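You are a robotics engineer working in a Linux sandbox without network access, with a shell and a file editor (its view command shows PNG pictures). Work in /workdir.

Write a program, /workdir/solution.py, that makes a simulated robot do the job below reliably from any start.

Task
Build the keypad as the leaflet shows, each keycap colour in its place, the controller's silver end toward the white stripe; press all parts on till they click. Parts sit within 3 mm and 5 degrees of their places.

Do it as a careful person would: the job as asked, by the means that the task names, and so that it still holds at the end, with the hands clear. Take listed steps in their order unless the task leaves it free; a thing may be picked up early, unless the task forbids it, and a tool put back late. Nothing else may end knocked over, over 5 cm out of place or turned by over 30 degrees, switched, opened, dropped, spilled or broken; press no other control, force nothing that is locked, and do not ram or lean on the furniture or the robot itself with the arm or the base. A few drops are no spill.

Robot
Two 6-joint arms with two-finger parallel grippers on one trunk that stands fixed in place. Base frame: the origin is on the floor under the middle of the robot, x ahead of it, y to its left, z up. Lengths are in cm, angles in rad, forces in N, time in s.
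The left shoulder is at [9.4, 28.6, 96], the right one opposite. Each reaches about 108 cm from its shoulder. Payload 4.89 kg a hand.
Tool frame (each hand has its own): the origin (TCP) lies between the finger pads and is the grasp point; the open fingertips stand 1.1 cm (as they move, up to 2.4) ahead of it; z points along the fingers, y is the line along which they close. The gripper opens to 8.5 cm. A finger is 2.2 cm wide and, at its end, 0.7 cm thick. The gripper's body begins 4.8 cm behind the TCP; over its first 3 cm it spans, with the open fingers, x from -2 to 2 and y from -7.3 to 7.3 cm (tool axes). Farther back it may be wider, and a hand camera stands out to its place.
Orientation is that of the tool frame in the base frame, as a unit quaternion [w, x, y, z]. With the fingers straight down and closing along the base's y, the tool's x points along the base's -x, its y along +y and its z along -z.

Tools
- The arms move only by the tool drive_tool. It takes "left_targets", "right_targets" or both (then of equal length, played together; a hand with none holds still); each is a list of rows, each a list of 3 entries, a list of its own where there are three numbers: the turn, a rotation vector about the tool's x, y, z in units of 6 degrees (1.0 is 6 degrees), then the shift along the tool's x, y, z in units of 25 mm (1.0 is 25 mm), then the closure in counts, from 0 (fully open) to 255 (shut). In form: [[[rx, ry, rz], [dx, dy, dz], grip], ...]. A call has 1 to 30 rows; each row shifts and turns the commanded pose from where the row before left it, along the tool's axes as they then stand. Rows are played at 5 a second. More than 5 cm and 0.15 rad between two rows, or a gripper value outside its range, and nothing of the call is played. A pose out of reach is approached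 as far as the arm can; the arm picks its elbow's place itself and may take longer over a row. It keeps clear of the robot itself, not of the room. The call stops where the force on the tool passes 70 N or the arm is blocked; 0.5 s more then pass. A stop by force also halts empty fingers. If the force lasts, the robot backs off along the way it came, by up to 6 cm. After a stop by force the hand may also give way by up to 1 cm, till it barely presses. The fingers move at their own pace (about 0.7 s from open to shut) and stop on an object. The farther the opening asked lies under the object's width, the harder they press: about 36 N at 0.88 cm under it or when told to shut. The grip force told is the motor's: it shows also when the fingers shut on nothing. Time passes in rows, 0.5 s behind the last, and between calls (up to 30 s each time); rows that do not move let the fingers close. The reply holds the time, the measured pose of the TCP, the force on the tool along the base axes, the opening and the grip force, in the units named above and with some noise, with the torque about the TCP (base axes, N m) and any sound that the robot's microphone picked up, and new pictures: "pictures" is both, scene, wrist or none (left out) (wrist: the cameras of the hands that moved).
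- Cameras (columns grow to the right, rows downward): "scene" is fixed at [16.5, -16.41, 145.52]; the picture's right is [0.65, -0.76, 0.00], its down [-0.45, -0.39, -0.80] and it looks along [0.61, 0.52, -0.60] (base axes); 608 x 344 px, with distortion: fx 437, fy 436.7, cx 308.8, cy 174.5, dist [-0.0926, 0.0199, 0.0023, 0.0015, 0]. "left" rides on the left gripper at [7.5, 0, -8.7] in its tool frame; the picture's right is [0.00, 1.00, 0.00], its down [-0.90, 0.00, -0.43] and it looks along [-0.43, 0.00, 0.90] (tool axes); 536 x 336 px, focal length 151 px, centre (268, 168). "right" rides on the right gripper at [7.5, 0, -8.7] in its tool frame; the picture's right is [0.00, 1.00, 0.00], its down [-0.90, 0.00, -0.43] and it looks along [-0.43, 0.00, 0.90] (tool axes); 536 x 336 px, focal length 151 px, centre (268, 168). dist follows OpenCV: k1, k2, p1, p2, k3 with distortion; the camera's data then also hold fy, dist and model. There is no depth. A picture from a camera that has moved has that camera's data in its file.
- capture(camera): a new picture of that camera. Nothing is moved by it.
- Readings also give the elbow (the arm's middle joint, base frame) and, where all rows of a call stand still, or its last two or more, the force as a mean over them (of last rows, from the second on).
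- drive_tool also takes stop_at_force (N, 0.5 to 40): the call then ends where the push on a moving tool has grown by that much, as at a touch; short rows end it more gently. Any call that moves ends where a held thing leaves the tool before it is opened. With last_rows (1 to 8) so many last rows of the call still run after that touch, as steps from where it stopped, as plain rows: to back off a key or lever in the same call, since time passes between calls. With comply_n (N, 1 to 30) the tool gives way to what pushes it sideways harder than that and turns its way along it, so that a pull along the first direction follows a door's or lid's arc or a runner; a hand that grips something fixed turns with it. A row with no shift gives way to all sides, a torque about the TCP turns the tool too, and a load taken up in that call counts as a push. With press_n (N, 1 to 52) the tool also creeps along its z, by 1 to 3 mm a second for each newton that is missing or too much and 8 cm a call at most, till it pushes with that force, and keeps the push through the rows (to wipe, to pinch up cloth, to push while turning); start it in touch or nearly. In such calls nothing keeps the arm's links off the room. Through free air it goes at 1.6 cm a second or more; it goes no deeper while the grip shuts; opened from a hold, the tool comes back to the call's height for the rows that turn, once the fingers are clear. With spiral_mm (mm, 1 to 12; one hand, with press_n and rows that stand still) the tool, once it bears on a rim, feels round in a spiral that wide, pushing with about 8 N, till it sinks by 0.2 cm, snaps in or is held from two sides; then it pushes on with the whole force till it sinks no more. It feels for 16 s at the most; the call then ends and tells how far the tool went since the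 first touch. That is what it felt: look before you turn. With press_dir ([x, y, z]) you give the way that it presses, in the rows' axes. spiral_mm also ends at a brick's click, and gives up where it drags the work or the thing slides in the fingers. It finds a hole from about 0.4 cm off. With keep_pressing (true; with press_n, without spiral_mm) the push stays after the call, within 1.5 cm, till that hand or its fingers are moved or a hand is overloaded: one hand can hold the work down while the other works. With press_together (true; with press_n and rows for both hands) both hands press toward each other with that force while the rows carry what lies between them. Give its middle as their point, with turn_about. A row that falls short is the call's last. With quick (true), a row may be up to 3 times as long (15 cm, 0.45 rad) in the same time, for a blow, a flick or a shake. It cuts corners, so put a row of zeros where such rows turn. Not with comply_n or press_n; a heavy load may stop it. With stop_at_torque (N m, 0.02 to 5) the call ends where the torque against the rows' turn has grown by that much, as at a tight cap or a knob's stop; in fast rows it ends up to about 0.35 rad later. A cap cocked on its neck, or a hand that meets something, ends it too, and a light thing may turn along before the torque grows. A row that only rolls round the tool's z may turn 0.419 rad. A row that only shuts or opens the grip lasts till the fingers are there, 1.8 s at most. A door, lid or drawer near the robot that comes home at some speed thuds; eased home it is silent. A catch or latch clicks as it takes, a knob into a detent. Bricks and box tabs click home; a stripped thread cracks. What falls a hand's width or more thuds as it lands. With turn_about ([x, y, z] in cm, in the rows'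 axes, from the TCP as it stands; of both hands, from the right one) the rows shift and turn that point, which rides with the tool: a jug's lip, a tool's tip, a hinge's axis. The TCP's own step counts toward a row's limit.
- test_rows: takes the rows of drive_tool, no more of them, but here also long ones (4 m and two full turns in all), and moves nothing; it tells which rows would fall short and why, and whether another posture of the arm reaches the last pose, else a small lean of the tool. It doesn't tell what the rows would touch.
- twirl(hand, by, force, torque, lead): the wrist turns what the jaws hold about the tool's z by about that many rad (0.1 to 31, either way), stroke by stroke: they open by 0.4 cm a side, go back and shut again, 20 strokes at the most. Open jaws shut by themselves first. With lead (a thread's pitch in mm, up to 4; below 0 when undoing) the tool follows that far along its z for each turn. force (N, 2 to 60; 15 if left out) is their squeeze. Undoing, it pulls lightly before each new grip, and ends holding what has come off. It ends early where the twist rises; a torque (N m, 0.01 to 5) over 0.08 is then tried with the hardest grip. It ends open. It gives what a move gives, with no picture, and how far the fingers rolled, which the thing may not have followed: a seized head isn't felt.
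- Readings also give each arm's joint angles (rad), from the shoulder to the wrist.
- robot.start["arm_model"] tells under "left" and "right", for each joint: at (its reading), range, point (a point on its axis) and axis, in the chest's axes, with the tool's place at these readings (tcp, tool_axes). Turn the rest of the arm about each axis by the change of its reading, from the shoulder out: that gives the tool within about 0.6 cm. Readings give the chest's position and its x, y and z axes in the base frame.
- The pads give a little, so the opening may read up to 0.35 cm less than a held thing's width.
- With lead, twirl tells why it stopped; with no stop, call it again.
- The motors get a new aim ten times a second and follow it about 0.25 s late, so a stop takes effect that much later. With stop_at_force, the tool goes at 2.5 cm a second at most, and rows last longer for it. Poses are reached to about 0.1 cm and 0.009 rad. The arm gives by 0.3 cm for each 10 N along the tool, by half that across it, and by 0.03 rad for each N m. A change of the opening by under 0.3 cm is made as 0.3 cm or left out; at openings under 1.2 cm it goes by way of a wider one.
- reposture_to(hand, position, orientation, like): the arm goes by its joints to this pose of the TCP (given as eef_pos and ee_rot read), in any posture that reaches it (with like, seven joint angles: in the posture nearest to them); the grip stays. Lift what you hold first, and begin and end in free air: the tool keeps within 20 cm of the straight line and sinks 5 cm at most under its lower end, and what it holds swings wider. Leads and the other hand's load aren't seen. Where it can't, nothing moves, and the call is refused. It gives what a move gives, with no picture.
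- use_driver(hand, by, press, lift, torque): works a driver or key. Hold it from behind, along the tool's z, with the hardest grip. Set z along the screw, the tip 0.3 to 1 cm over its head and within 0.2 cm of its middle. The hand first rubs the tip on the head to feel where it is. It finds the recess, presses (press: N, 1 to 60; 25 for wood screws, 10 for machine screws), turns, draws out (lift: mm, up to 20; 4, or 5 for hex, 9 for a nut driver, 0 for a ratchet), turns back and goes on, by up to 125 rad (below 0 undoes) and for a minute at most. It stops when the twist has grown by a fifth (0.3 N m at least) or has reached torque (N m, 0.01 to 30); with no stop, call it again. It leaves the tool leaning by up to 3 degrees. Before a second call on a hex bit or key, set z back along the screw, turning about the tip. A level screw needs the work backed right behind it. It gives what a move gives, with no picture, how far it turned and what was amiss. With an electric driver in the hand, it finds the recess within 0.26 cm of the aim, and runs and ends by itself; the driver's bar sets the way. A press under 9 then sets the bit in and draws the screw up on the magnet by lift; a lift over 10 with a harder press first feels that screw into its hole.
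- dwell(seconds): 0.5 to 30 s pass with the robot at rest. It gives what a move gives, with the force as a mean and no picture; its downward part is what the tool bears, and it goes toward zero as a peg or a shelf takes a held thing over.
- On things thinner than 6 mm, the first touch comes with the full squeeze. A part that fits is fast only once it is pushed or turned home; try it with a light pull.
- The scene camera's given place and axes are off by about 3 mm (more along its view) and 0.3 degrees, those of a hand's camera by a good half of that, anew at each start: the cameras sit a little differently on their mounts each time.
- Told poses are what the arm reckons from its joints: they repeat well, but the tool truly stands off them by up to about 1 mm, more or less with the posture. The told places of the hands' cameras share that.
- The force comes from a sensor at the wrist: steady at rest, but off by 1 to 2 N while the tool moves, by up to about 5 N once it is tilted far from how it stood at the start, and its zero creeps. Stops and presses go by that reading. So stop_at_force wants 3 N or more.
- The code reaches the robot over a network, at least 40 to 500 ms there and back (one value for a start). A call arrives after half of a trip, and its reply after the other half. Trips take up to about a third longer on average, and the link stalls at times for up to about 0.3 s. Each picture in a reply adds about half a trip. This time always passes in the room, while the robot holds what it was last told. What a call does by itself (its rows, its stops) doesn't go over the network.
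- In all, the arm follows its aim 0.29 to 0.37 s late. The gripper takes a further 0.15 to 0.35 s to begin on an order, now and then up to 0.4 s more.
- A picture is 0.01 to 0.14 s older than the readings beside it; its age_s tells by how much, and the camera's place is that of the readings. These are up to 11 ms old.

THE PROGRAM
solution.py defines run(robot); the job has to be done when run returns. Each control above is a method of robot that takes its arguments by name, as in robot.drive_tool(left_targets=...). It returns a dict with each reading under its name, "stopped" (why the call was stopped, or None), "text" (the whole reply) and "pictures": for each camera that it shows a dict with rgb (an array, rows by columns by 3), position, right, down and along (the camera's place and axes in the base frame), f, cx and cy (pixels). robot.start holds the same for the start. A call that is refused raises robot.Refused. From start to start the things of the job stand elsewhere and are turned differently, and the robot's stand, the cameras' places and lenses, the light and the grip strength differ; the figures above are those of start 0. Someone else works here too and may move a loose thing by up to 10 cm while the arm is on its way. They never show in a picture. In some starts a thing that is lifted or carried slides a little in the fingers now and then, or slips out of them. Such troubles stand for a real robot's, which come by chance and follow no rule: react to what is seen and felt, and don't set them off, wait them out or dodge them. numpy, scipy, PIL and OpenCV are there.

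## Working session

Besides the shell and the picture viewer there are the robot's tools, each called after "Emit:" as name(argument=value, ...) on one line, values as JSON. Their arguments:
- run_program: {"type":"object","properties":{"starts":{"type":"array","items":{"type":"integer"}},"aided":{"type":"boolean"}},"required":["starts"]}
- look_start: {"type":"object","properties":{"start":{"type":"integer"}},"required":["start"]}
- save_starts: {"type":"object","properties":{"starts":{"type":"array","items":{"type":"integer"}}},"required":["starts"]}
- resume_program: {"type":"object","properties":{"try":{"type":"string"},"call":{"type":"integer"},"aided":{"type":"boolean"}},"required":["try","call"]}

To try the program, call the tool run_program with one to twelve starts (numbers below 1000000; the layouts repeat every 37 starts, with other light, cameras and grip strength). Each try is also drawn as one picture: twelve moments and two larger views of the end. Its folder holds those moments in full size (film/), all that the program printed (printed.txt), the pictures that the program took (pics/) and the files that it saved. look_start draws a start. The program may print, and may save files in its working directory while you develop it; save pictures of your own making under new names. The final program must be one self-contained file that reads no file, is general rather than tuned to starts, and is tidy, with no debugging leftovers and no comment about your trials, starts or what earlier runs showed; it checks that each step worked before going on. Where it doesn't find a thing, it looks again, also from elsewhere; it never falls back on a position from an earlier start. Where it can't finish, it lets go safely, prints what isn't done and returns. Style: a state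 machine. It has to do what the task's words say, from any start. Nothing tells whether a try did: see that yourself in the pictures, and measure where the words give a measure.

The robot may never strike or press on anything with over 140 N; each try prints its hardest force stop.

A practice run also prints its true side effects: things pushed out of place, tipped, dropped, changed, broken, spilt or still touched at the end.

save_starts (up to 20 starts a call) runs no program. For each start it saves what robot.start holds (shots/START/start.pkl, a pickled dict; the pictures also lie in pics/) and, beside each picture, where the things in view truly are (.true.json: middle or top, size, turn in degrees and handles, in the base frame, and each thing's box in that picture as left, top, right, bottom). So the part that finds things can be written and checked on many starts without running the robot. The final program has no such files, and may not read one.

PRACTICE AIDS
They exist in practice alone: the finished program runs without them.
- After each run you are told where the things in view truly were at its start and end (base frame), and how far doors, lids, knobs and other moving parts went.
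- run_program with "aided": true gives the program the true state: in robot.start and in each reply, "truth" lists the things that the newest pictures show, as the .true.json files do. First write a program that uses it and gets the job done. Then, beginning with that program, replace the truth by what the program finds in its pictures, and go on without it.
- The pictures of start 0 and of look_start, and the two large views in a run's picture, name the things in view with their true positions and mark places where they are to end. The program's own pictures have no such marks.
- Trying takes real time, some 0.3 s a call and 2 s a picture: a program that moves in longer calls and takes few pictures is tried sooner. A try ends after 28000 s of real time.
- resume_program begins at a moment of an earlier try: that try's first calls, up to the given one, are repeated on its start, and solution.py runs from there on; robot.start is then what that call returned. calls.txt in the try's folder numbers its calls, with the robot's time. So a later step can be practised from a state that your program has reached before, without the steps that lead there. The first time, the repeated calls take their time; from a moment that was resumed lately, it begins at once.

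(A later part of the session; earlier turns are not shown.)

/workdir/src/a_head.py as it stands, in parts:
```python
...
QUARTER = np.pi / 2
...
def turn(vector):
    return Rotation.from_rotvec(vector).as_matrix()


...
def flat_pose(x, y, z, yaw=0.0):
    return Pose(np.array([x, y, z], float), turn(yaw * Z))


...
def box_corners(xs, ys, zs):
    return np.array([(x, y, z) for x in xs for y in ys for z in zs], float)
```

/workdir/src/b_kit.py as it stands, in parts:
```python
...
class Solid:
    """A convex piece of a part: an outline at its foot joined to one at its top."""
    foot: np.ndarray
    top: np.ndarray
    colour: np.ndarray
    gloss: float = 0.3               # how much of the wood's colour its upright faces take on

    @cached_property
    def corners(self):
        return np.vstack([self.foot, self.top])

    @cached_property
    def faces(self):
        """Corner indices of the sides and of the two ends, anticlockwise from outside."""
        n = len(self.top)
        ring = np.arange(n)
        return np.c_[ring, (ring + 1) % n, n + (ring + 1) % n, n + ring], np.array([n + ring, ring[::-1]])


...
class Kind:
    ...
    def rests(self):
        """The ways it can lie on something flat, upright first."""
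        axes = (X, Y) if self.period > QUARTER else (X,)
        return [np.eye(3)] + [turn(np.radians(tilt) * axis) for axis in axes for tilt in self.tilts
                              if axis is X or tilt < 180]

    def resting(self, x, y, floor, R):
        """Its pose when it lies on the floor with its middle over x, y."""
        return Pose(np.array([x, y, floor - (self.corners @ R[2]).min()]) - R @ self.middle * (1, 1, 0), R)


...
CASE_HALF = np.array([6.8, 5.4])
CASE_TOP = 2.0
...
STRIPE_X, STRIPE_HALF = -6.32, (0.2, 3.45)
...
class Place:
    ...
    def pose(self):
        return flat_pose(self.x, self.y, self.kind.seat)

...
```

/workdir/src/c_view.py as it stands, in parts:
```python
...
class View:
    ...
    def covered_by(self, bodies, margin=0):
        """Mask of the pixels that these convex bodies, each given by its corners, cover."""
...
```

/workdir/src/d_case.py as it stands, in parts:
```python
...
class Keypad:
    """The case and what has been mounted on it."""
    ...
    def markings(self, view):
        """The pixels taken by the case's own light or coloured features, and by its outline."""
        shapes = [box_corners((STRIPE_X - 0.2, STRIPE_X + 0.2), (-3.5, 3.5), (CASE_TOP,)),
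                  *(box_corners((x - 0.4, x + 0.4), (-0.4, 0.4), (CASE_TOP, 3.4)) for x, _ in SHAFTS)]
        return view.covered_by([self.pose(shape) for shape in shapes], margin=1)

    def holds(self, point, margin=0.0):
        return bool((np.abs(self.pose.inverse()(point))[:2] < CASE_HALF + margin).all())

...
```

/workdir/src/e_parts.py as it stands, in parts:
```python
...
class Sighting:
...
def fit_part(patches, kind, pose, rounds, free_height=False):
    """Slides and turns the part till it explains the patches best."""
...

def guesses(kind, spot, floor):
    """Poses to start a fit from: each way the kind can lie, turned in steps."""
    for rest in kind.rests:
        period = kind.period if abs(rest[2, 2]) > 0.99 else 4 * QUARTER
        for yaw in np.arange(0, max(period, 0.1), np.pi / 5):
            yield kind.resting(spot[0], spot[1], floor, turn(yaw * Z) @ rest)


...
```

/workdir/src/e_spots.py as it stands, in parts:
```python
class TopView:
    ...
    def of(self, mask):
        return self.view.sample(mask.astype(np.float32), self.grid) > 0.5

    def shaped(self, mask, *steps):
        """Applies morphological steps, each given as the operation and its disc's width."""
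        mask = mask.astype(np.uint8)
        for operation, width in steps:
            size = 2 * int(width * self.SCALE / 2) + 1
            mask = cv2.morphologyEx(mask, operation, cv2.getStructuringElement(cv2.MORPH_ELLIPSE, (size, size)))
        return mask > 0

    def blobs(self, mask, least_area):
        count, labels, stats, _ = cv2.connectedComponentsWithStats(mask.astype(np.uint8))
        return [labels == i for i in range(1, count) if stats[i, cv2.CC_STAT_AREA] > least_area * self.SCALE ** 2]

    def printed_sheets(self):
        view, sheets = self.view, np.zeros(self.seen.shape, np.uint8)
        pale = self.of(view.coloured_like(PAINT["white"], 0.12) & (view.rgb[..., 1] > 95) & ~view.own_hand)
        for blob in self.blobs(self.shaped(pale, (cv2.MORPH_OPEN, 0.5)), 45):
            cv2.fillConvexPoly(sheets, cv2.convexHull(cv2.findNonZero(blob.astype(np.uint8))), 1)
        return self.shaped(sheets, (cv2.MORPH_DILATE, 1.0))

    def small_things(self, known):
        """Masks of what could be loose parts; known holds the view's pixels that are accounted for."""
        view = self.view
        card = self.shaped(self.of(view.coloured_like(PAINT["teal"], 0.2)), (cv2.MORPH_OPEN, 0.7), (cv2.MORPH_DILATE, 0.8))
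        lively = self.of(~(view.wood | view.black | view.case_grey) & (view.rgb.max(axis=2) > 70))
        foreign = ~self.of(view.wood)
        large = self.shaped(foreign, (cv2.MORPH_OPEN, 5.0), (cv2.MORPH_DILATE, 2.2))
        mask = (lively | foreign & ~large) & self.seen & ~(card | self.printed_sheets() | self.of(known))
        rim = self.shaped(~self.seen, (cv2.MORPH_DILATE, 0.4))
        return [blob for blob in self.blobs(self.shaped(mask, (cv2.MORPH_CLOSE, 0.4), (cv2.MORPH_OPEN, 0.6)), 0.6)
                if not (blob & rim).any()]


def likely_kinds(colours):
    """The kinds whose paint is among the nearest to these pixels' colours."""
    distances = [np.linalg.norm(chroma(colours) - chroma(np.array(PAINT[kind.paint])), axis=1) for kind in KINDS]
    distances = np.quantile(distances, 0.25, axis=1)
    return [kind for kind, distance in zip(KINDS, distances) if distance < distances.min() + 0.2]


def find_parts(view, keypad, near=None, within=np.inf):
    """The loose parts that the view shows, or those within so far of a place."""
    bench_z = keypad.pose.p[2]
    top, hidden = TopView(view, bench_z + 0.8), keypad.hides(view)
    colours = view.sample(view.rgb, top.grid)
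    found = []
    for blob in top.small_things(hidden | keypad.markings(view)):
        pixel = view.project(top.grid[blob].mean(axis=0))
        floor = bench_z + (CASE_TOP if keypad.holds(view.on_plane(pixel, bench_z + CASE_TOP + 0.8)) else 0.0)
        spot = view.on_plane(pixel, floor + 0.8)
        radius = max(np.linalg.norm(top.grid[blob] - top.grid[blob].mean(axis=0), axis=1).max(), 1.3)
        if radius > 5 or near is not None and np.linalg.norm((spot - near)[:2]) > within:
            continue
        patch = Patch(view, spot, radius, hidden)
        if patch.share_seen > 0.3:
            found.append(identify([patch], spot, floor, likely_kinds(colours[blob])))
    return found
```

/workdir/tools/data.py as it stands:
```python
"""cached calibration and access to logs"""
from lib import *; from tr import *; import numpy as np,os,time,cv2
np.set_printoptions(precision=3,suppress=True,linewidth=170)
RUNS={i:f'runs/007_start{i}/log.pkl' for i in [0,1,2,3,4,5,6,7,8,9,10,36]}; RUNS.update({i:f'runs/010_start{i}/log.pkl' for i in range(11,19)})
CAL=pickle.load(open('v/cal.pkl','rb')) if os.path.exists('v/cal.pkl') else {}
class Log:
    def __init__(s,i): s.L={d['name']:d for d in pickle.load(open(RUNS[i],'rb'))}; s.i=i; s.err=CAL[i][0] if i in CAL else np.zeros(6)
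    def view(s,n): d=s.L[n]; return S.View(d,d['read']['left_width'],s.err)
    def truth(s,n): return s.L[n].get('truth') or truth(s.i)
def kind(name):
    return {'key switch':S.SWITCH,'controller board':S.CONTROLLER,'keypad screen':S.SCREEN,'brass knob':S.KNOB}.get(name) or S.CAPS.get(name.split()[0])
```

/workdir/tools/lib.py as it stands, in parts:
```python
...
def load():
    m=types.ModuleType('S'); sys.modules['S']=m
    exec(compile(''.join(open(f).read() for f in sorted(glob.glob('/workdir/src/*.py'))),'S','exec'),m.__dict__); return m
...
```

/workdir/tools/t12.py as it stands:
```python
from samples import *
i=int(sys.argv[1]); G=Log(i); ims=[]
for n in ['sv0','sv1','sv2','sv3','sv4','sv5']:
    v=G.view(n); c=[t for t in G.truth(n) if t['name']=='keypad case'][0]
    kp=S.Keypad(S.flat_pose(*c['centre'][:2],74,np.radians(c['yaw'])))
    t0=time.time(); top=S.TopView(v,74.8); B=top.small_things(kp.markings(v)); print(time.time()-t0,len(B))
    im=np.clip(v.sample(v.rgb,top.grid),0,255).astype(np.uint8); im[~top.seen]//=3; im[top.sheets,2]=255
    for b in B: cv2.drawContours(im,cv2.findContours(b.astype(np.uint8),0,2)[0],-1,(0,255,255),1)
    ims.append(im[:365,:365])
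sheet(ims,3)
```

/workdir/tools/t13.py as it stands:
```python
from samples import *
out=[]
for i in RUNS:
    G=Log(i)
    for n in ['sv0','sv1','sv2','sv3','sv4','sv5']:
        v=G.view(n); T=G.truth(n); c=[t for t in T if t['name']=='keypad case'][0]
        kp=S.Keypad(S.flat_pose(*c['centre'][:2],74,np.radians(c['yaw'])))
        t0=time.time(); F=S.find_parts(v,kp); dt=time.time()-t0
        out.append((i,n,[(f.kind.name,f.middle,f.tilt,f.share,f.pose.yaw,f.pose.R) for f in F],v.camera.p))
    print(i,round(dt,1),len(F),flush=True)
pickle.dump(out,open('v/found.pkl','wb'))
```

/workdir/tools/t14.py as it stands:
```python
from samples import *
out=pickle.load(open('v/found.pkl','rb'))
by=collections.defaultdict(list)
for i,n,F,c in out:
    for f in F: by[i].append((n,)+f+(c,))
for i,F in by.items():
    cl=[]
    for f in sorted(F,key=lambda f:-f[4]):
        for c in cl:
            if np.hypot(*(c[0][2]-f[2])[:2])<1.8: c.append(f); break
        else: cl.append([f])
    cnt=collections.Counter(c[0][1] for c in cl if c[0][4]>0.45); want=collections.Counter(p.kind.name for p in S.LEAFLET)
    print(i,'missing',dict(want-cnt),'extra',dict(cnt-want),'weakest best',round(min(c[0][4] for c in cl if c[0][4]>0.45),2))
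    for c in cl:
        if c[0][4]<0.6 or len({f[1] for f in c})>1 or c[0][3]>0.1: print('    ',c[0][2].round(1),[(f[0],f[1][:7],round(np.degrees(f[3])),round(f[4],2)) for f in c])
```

```bash
cd /workdir && python - <<'E'
s=open('src/b_kit.py').read()
s=s.replace("gloss: float = 0.3 ","gloss: float = 0.0 ")
open('src/b_kit.py','w').write(s)
s=open('src/e_parts.py').read()
a=s.index('def guesses(')
s=s[:a]+'''def guesses(kind, spot, floor, rests):
    """Poses to start a fit from: each of these ways to lie, turned in steps."""
    for rest in rests:
        period = kind.period if abs(rest[2, 2]) > 0.99 else 4 * QUARTER
        for yaw in np.arange(0, max(period, 0.1), np.pi / 5):
            yield Sighting(kind, kind.resting(spot[0], spot[1], floor, turn(yaw * Z) @ rest))


def best_fit(patches, fits):
    for keep, rounds, used in ((None, 1, patches[:1]), (8, 2, patches), (3, 8, patches)):
        fits = sorted((fit_part(used, fit.kind, fit.pose, rounds, len(used) > 1) for fit in fits[:keep]), key=lambda fit: fit.cost)
    return fits[0]


def identify(patches, spot, floor, kinds, enough=1.0):
    """The kind of part, and its pose, that explain the patches best.

    An upright part that explains more than the share `enough` ends the search.
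    """
    upright = best_fit(patches, [fit for kind in kinds for fit in guesses(kind, spot, floor, kind.rests[:1])])
    if upright.share > enough:
        return upright
    lying = best_fit(patches, [fit for kind in kinds for fit in guesses(kind, spot, floor, kind.rests[1:])])
    return lying if 1.15 * lying.cost < upright.cost else upright
'''
open('src/e_parts.py','w').write(s)
s=open('src/e_spots.py').read()
a=s.index('        lively = self.of('); b=s.index('def likely_kinds')
s=s[:a]+'''        mask = self.of(~(view.wood | view.black | view.case_grey) & (view.rgb.max(axis=2) > 70))
        for island in self.blobs(self.shaped(~self.of(view.wood), (cv2.MORPH_OPEN, 0.4)), 0.6):
            if island.sum() < 45 * self.SCALE ** 2:
                mask |= island
        mask &= self.seen & ~(card | self.printed_sheets() | self.of(known))
        rim = self.shaped(~self.seen, (cv2.MORPH_DILATE, 0.4))
        return [blob for blob in self.blobs(self.shaped(mask, (cv2.MORPH_CLOSE, 0.4), (cv2.MORPH_OPEN, 0.6)), 0.6)
                if not (blob & rim).any()]


'''+s[b:]
s=s.replace("0.25, axis=1)","0.15, axis=1)").replace("distance < distances.min() + 0.2]","distance < max(distances.min() + 0.2, 0.4)]")
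s=s.replace("likely_kinds(colours[blob])))","likely_kinds(colours[blob]), enough))").replace("def find_parts(view, keypad, near=None, within=np.inf):","def find_parts(view, keypad, near=None, within=np.inf, enough=0.65):")
open('src/e_spots.py','w').write(s)
s=open('src/d_case.py').read()
a=s.index('        shapes = [box_corners((STRIPE_X'); b=s.index('    def holds')
s=s[:a]+'''        (x, y), top = CASE_HALF, (CASE_TOP,)
        shapes = [box_corners((STRIPE_X - 0.2, STRIPE_X + 0.2), (-3.5, 3.5), top)]
        for side in (-1, 1):
            shapes += [box_corners((side * x,), (-y, y), top), box_corners((-x, x), (side * y,), top),
                       box_corners((side * 4.6, side * 5.4), (-0.4, 0.4), (CASE_TOP, 3.4)),
                       *(box_corners((side * (x - 0.9), side * x), (end * (y - 0.9), end * y), top) for end in (-1, 1))]
        return view.covered_by([self.pose(shape) for shape in shapes], margin=1)

'''+s[b:]
open('src/d_case.py','w').write(s)
s=open('tools/t13.py').read()
s=s.replace("kp=S.Keypad(S.flat_pose(*c['centre'][:2],74,np.radians(c['yaw'])))","kp=S.Keypad(S.flat_pose(*c['centre'][:2],74,np.radians(c['yaw'])))").replace("    print(i,round(dt,1),len(F),flush=True)\n","")
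open('tools/t13.py','w').write(s)
E
time python tools/t13.py; python tools/t14.py
```

```text
0 missing {} extra {} weakest best 0.81
     [79.8 37.9 76.9] [('sv5', 'switch', 180, 0.24)]
1 missing {} extra {} weakest best 0.88
     [84.6 25.7 74.6] [('sv1', 'control', 0, 0.9), ('sv4', 'control', 0, 0.89), ('sv3', 'white k', 0, 0.38)]
     [80.4 33.5 74.9] [('sv4', 'switch', 0, 0.07)]
2 missing {} extra {} weakest best 0.86
     [79.3 37.7 76.9] [('sv5', 'switch', 180, 0.18)]
3 missing {} extra {} weakest best 0.81
4 missing {} extra {} weakest best 0.82
     [72.  63.5 74.8] [('sv1', 'switch', 102, 0.85), ('sv0', 'switch', 72, 0.83)]
     [85.4 36.5 76.8] [('sv5', 'switch', 102, 0.37)]
5 missing {} extra {} weakest best 0.8
6 missing {} extra {} weakest best 0.68
     [71.4 46.5 74.8] [('sv2', 'switch', 102, 0.7), ('sv0', 'switch', 102, 0.63), ('sv1', 'switch', 102, 0.58)]
7 missing {} extra {'screen': 1} weakest best 0.73
     [80.6 35.7 74.9] [('sv1', 'switch', 0, 0.38)]
     [87.3 37.2 76.8] [('sv5', 'switch', 140, 0.19), ('sv5', 'switch', 180, 0.1)]
8 missing {} extra {} weakest best 0.83
     [75.2 39.5 76.8] [('sv5', 'switch', 140, 0.41), ('sv0', 'switch', 102, 0.38)]
9 missing {} extra {} weakest best 0.82
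     [79.2 36.4 76.9] [('sv5', 'switch', 180, 0.24), ('sv5', 'white k', 0, 0.11)]
10 missing {'knob': 1} extra {'screen': 1} weakest best 0.7
     [81.7 31.  76.4] [('sv1', 'screen', 90, 0.7)]
     [78.1 34.3 74.9] [('sv1', 'switch', 0, 0.34)]
     [83.8 39.  76.9] [('sv5', 'switch', 180, 0.25)]
36 missing {} extra {} weakest best 0.86
     [75.9 37.2 77. ] [('sv5', 'screen', 0, 0.37)]
11 missing {} extra {} weakest best 0.85
     [79.9 37.8 76.9] [('sv5', 'switch', 180, 0.17)]
12 missing {} extra {} weakest best 0.86
     [73.5 41.7 74.9] [('sv0', 'switch', 0, 0.31)]
     [80.5 42.4 78.4] [('sv5', 'screen', 90, 0.31)]
     [73.3 37.5 74.9] [('sv0', 'switch', 0, 0.29)]
13 missing {} extra {} weakest best 0.87
     [81.  35.5 76.9] [('sv5', 'switch', 180, 0.22)]
14 missing {} extra {} weakest best 0.85
     [64.7 47.2 74.6] [('sv0', 'control', 0, 0.92), ('sv2', 'control', 0, 0.88), ('sv1', 'white k', 0, 0.36)]
     [75.6 35.1 74.6] [('sv4', 'white k', 0, 0.45)]
     [70.5 37.8 76.9] [('sv0', 'switch', 180, 0.09)]
15 missing {} extra {'screen': 1} weakest best 0.65
     [84.5 40.9 74.9] [('sv5', 'switch', 0, 0.19)]
     [87.8 39.8 76.6] [('sv5', 'white k', 0, -0.08)]
16 missing {} extra {} weakest best 0.84
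17 missing {} extra {} weakest best 0.85
18 missing {} extra {} weakest best 0.86
     [83.8 43.7 74.6] [('sv5', 'control', 0, 0.92), ('sv0', 'control', 0, 0.91), ('sv3', 'control', 0, 0.89), ('sv4', 'screen', 90, 0.68)]
     [84.9 33.4 76.9] [('sv2', 'switch', 180, 0.28)]
real	2m39.618s
user	2m39.631s
sys	0m1.083s
```

```bash
cd /workdir && python - <<'E'
import sys; sys.path.insert(0,'tools')
from samples import *
out=pickle.load(open('v/found.pkl','rb'))
for i,n,F,c in out:
    for f in F:
        if i in(7,10,15) and f[0] in('screen','knob'): print(i,n,f[0],f[1].round(1),round(f[2],1),round(f[3],2))
E
python tools/t12.py 10
```

```text
7 sv1 knob [71.6 24.2 74.9] 0.0 0.88
7 sv1 screen [59.  56.3 75. ] 0.0 0.73
7 sv2 knob [71.6 24.3 74.9] 0.0 0.9
7 sv3 knob [94.4 15.  74.9] 0.0 0.86
7 sv3 screen [88.9 20.2 75. ] 0.0 0.95
7 sv4 screen [88.8 20.2 75. ] 0.0 0.93
10 sv1 knob [78.5 21.6 74.9] 0.0 0.81
10 sv1 screen [81.7 31.  76.4] 1.6 0.7
10 sv3 knob [78.4 21.7 74.9] 0.0 0.91
10 sv4 knob [78.5 21.6 74.9] 0.0 0.87
10 sv4 screen [92.  25.1 75. ] 0.0 0.89
15 sv0 screen [58.1 73.  75. ] 0.0 0.65
15 sv1 knob [73.5 18.1 74.9] 0.0 0.84
15 sv1 knob [80.7 20.  74.9] 0.0 0.84
15 sv2 knob [73.8 18.  74.9] 0.0 0.91
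15 sv3 knob [73.9 18.2 74.9] 0.0 0.9
15 sv3 knob [80.8 20.2 74.9] 0.0 0.93
15 sv4 knob [80.6 20.2 74.9] 0.0 0.86
15 sv4 screen [83.9 67.  75. ] 0.0 0.91
15 sv5 screen [83.7 66.9 75. ] 0.0 0.89
0.06287407875061035 3Traceback (most recent call last):
  File "/workdir/tools/t12.py", line 7, in <module>
    im=np.clip(v.sample(v.rgb,top.grid),0,255).astype(np.uint8); im[~top.seen]//=3; im[top.sheets,2]=255
                                                                                       ^^^^^^^^^^
AttributeError: 'TopView' object has no attribute 'sheets'
```

View /workdir/v/a.png

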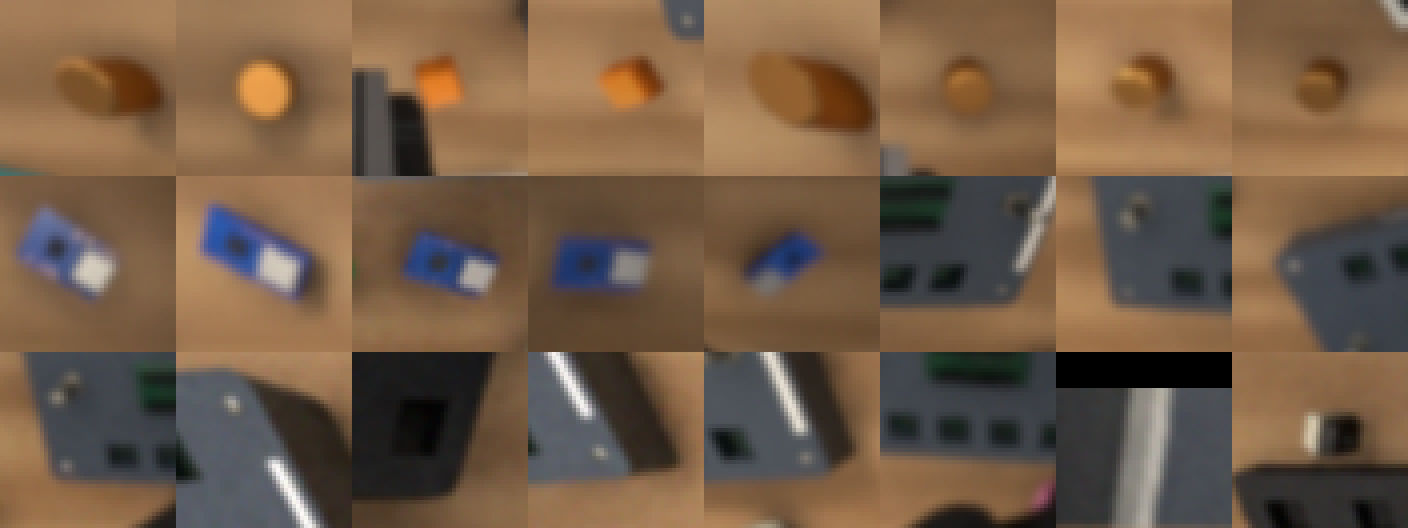

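```bash
cd /workdir && sed -i 's/top.sheets/top.printed_sheets()/' tools/t12.py && python tools/t12.py 10 >/dev/null
```

```text
(no output)
```

View /workdir/v/a.png

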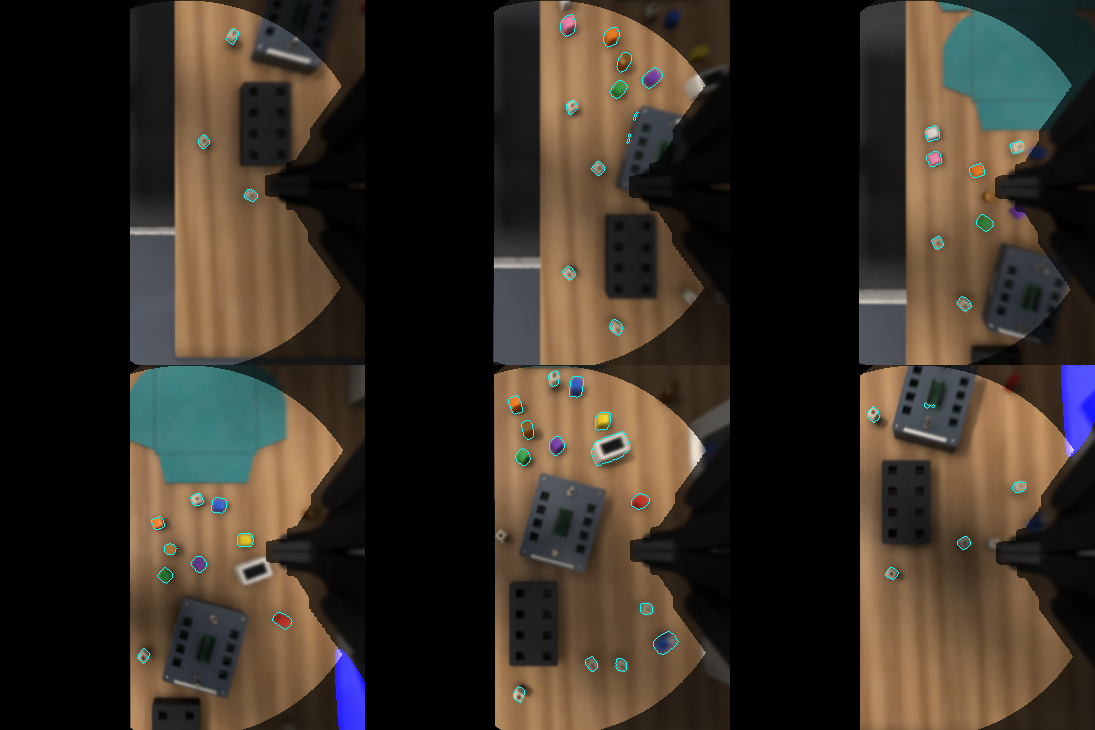

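```bash
cd /workdir && for r in 011 012 013; do echo == $r; cut -c1-420 runs/${r}_start0/note.txt | grep -v '^  ' | tail -9; done; cat exp/e5.py
```

```text
== 011
cap0 (0.25, 0) end [-0.073 -0.003 -0.01 ] 8.2 [-1.5, -0.1, 3.2] snap stopped in row 3 (left hand): it sank and bears again, or is held from two sides; the commanded pose is now the measured one ['the left tool went since the first touch: [-0.07, -0.11, -0.14]']
cap1 (0, 0.25) end [-0.116 -0.028 -0.08 ] 3.8 [-2.1, -0.5, 3.6] snap stopped in row 3 (left hand): it sank and bears again, or is held from two sides; the commanded pose is now the measured one ['the left tool went since the first touch: [-0.14, 0.0, -0.35]']
cap2 (-0.2, -0.2) end [ 0.124 -0.255 -0.05 ] 9.5 [-1.5, -0.7, 3.8] snap stopped in row 3 (left hand): it sank and bears again, or is held from two sides; the commanded pose is now the measured one ['the left tool went since the first touch: [0.01, -0.21, -0.15]']
cap3 (0.35, 0.1) end [-0.15   0.334 -0.03 ] 6.7 [-1.7, -0.2, 4.7] snap stopped in row 3 (left hand): it sank and bears again, or is held from two sides; the commanded pose is now the measured one ['the left tool went since the first touch: [-0.19, 0.34, -0.37]']
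cap4 (0, 0) end [ 0.203 -0.121 -0.01 ] 8.8 [-1.7, -0.4, 3.5] snap stopped in row 3 (left hand): it sank and bears again, or is held from two sides; the commanded pose is now the measured one ['the left tool went since the first touch: [0.11, -0.04, -0.15]']
cap5 (-0.15, 0.3) end [-0.28  -0.111 -0.04 ] 5.4 [-1.4, -0.1, 3.9] snap stopped in row 3 (left hand): it sank and bears again, or is held from two sides; the commanded pose is now the measured one ['the left tool went since the first touch: [-0.35, -0.11, -0.37]']
ctl end [-0.407  0.288 -0.62 ] 7.3 [0.0, 0.3, 1.9] None stopped in row 3 (left hand): it sank and bears again, or is held from two sides; the commanded pose is now the measured one ['the left tool went since the first touch: [-0.32, 0.23, -0.27]']
scr end [-0.324  0.166  0.2  ] 10.8 [-2.7, -1.2, 3.2] None stopped in row 3 (left hand): it sank and bears again, or is held from two sides; the commanded pose is now the measured one ['the left tool went since the first touch: [-0.33, 0.13, -0.48]']
knob end [-0.218  0.283 -0.34 ] 7.7 [-1.0, -1.4, 0.3] None stopped in row 3 (left hand): it sank and bears again, or is held from two sides; the commanded pose is now the measured one ['the left tool went since the first touch: [-0.21, 0.27, -0.09]']
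== 012
[{'name': 'keypad case', 'centre': [79.2, 35.5, 75.7], 'size': [13.6, 10.8, 3.4], 'yaw': -93.0, 'tilt': 0, 'foot_top_z': [74.0, 77.4]}]
== 013
[78.97 30.51 80.93]
touch [78.96 30.53 80.05] None ([78.9, 30.5, 78.0], 133.0, 0)
8 [78.94 30.55 79.17] None [-2.7, 0.0, 6.5] 2.04 ([78.9, 30.5, 77.2], 133.0, 0)
15 [78.95 30.56 79.15] None [-5.2, 0.0, 14.5] 2.04 ([78.9, 30.6, 77.2], 133.0, 0)
22 [78.92 30.54 78.42] snap [-6.4, 0.3, 17.3] 2.01 ([98.1, 9.7, 74.8], -69.0, 0)
30 [78.92 30.54 78.41] None [-9.9, 0.3, 30.5] 2.01 ([98.1, 9.7, 74.8], -69.0, 0)
38 [78.92 30.54 78.41] None [-11.9, 0.6, 38.4] 2.01 ([98.1, 9.7, 74.8], -69.0, 0)
([78.9, 30.6, 77.1], 127.0, 0)
scr [78.89 35.1  79.17] snap stopped in row 3 (left hand): it sank and bears again, or is held from two sides; the commanded pose is now the measured one ['heard: snap', 'stopped in row 3 (left hand): it sank and bears again, or is held from two sides; the commanded pose is now the measured one'] ([78.9, 35.1, 77.0], 87.0, 0)
def run(robot):
    arm=Arm(robot); arm.grip=255; F=open('note.txt','w')
    def P(*a): print(*a,file=F,flush=True)
    d=snap(arm,'a'); P([t for t in d['truth'] if 'knob' in t['name'] or 'case' in t['name']])
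    ct=[t for t in d['truth'] if t['name']=='keypad case'][0]; case=flat_pose(*ct['centre'][:2],74,np.radians(ct['yaw']))
    off=(0,0); P(arm.pose.p)
    p=arm.pose.p+(*off,0); R=arm.aim.R
    arm.move(Pose(p,R)); arm.move(Pose(p-3*Z,R),step=0.15,stop_at_force=4); P('touch',arm.pose.p,arm.reading.get('heard'),near(snap(arm,'t'),'brass knob',p))
    for f in (8,15,22,30,38):
        arm.press(f,8); r=arm.reading; P(f,arm.pose.p,r.get('heard'),r['left_contact_force'],r['left_width'],near(snap(arm,'p'),'brass knob',p))
    arm.set_opening(2.8); arm.move(Pose(p+3*Z,R)); d=snap(arm,'after'); P(near(d,'brass knob',p))
    s=case([0,0,0]); R=hand_axes(wrap(case.yaw+QUARTER,np.pi)); arm.grip=counts(5.7)
    arm.move(Pose(s+9*Z,R)); arm.move(Pose(s+(2.2+.7+TIP)*Z,R),step=1); arm.set_opening(0)
    for i in range(2):
        arm.press(25,3,spiral_mm=3); r=arm.reading; P('scr',arm.pose.p,r.get('heard'),r['stopped'],r['text'].split('\n')[-2:],near(snap(arm,'p'),'keypad screen',p))
        if r.get('heard'): break
    arm.set_opening(5.7); arm.move(Pose(s+9*Z,R)); snap(arm,'end')
    save()
```

```bash
cd /workdir && df -h /workdir | tail -1; du -sh runs; ls runs/010_start11 runs/010_start11/pics | head -20; cat runs/010_start11/pics/00*left.json | head -c 600; echo; head -5 runs/010_start11/calls.txt; grep -h "left the tool" runs/010_start1*/note.txt | head -3; python - <<'E'
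import pickle
L=pickle.load(open('/workdir/runs/010_start11/log.pkl','rb')); print(L[12]['read'].keys()); print(L[12]['read'].get('heard'))
E
```

```text
/dev/vda        252G  2.3G   79G   3% /
809M	runs
runs/010_start11:
calls.txt
film
film.png
log.pkl
note.txt
pics
printed.txt
solution.py

runs/010_start11/pics:
000_left.json
000_left.png
000_right.json
000_right.png
000_scene.json
000_scene.png
002_left.json
002_left.png
005_left.json
{"position": [36.69, 39.72, 113.42], "right": [-0.001, 1.0, -0.0002], "down": [0.9033, 0.001, 0.4289], "along": [0.4289, 0.0002, -0.9033], "f": 151.1, "cx": 268.0, "cy": 168.0, "age_s": 0.032}{"position": [62.44, 42.08, 110.68], "right": [-0.0014, 1.0, -0.0012], "down": [0.9025, 0.0018, 0.4307], "along": [0.4307, -0.0004, -0.9025], "f": 151.1, "cx": 268.0, "cy": 168.0, "age_s": 0.028}{"position": [66.41, 64.17, 97.79], "right": [-0.0016, 1.0, -0.0011], "down": [0.9024, 0.0019, 0.431], "along": [0.431, -0.0003, -0.9024], "f": 151.1, "cx": 268.0, "cy": 168.0, "age_s": 0.047}{"position": [66.56, 
1 2.3 s drive_tool
2 2.5 s capture
3 5.0 s drive_tool
4 5.2 s capture
5 7.4 s drive_tool
   hovr [-2.55 -1.86  8.79] yaw 16 tilt 102 [79.35 36.32 83.59] w0.0 26.8 t166.9 stopped in row 7 (left hand): the held thing left the tool; the commanded pose is now the measured one thud
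   lift [-0.17  0.    8.62] yaw -0 tilt 102 [77.55 31.49 83.42] w0.0 21.6 t60.9 stopped in row 3 (left hand): the held thing left the tool; the commanded pose is now the measured one None
   hovr [-0.17  0.    8.62] yaw -0 tilt 102 [77.55 31.49 83.42] w0.0 21.6 t60.9 stopped in row 3 (left hand): the held thing left the tool; the commanded pose is now the measured one None
dict_keys(['stopped', 'clock', 'left_eef_pos', 'left_ee_rot', 'left_contact_force', 'left_ft_torque', 'left_width', 'left_finger_force', 'left_joint angles', 'left_elbow', 'right_eef_pos', 'right_ee_rot', 'right_contact_force', 'right_ft_torque', 'right_width', 'right_finger_force', 'right_joint angles', 'right_elbow', "left joints allow a turn about the tool's z of", 'chest position', 'chest axes', 'truth'])
None
```

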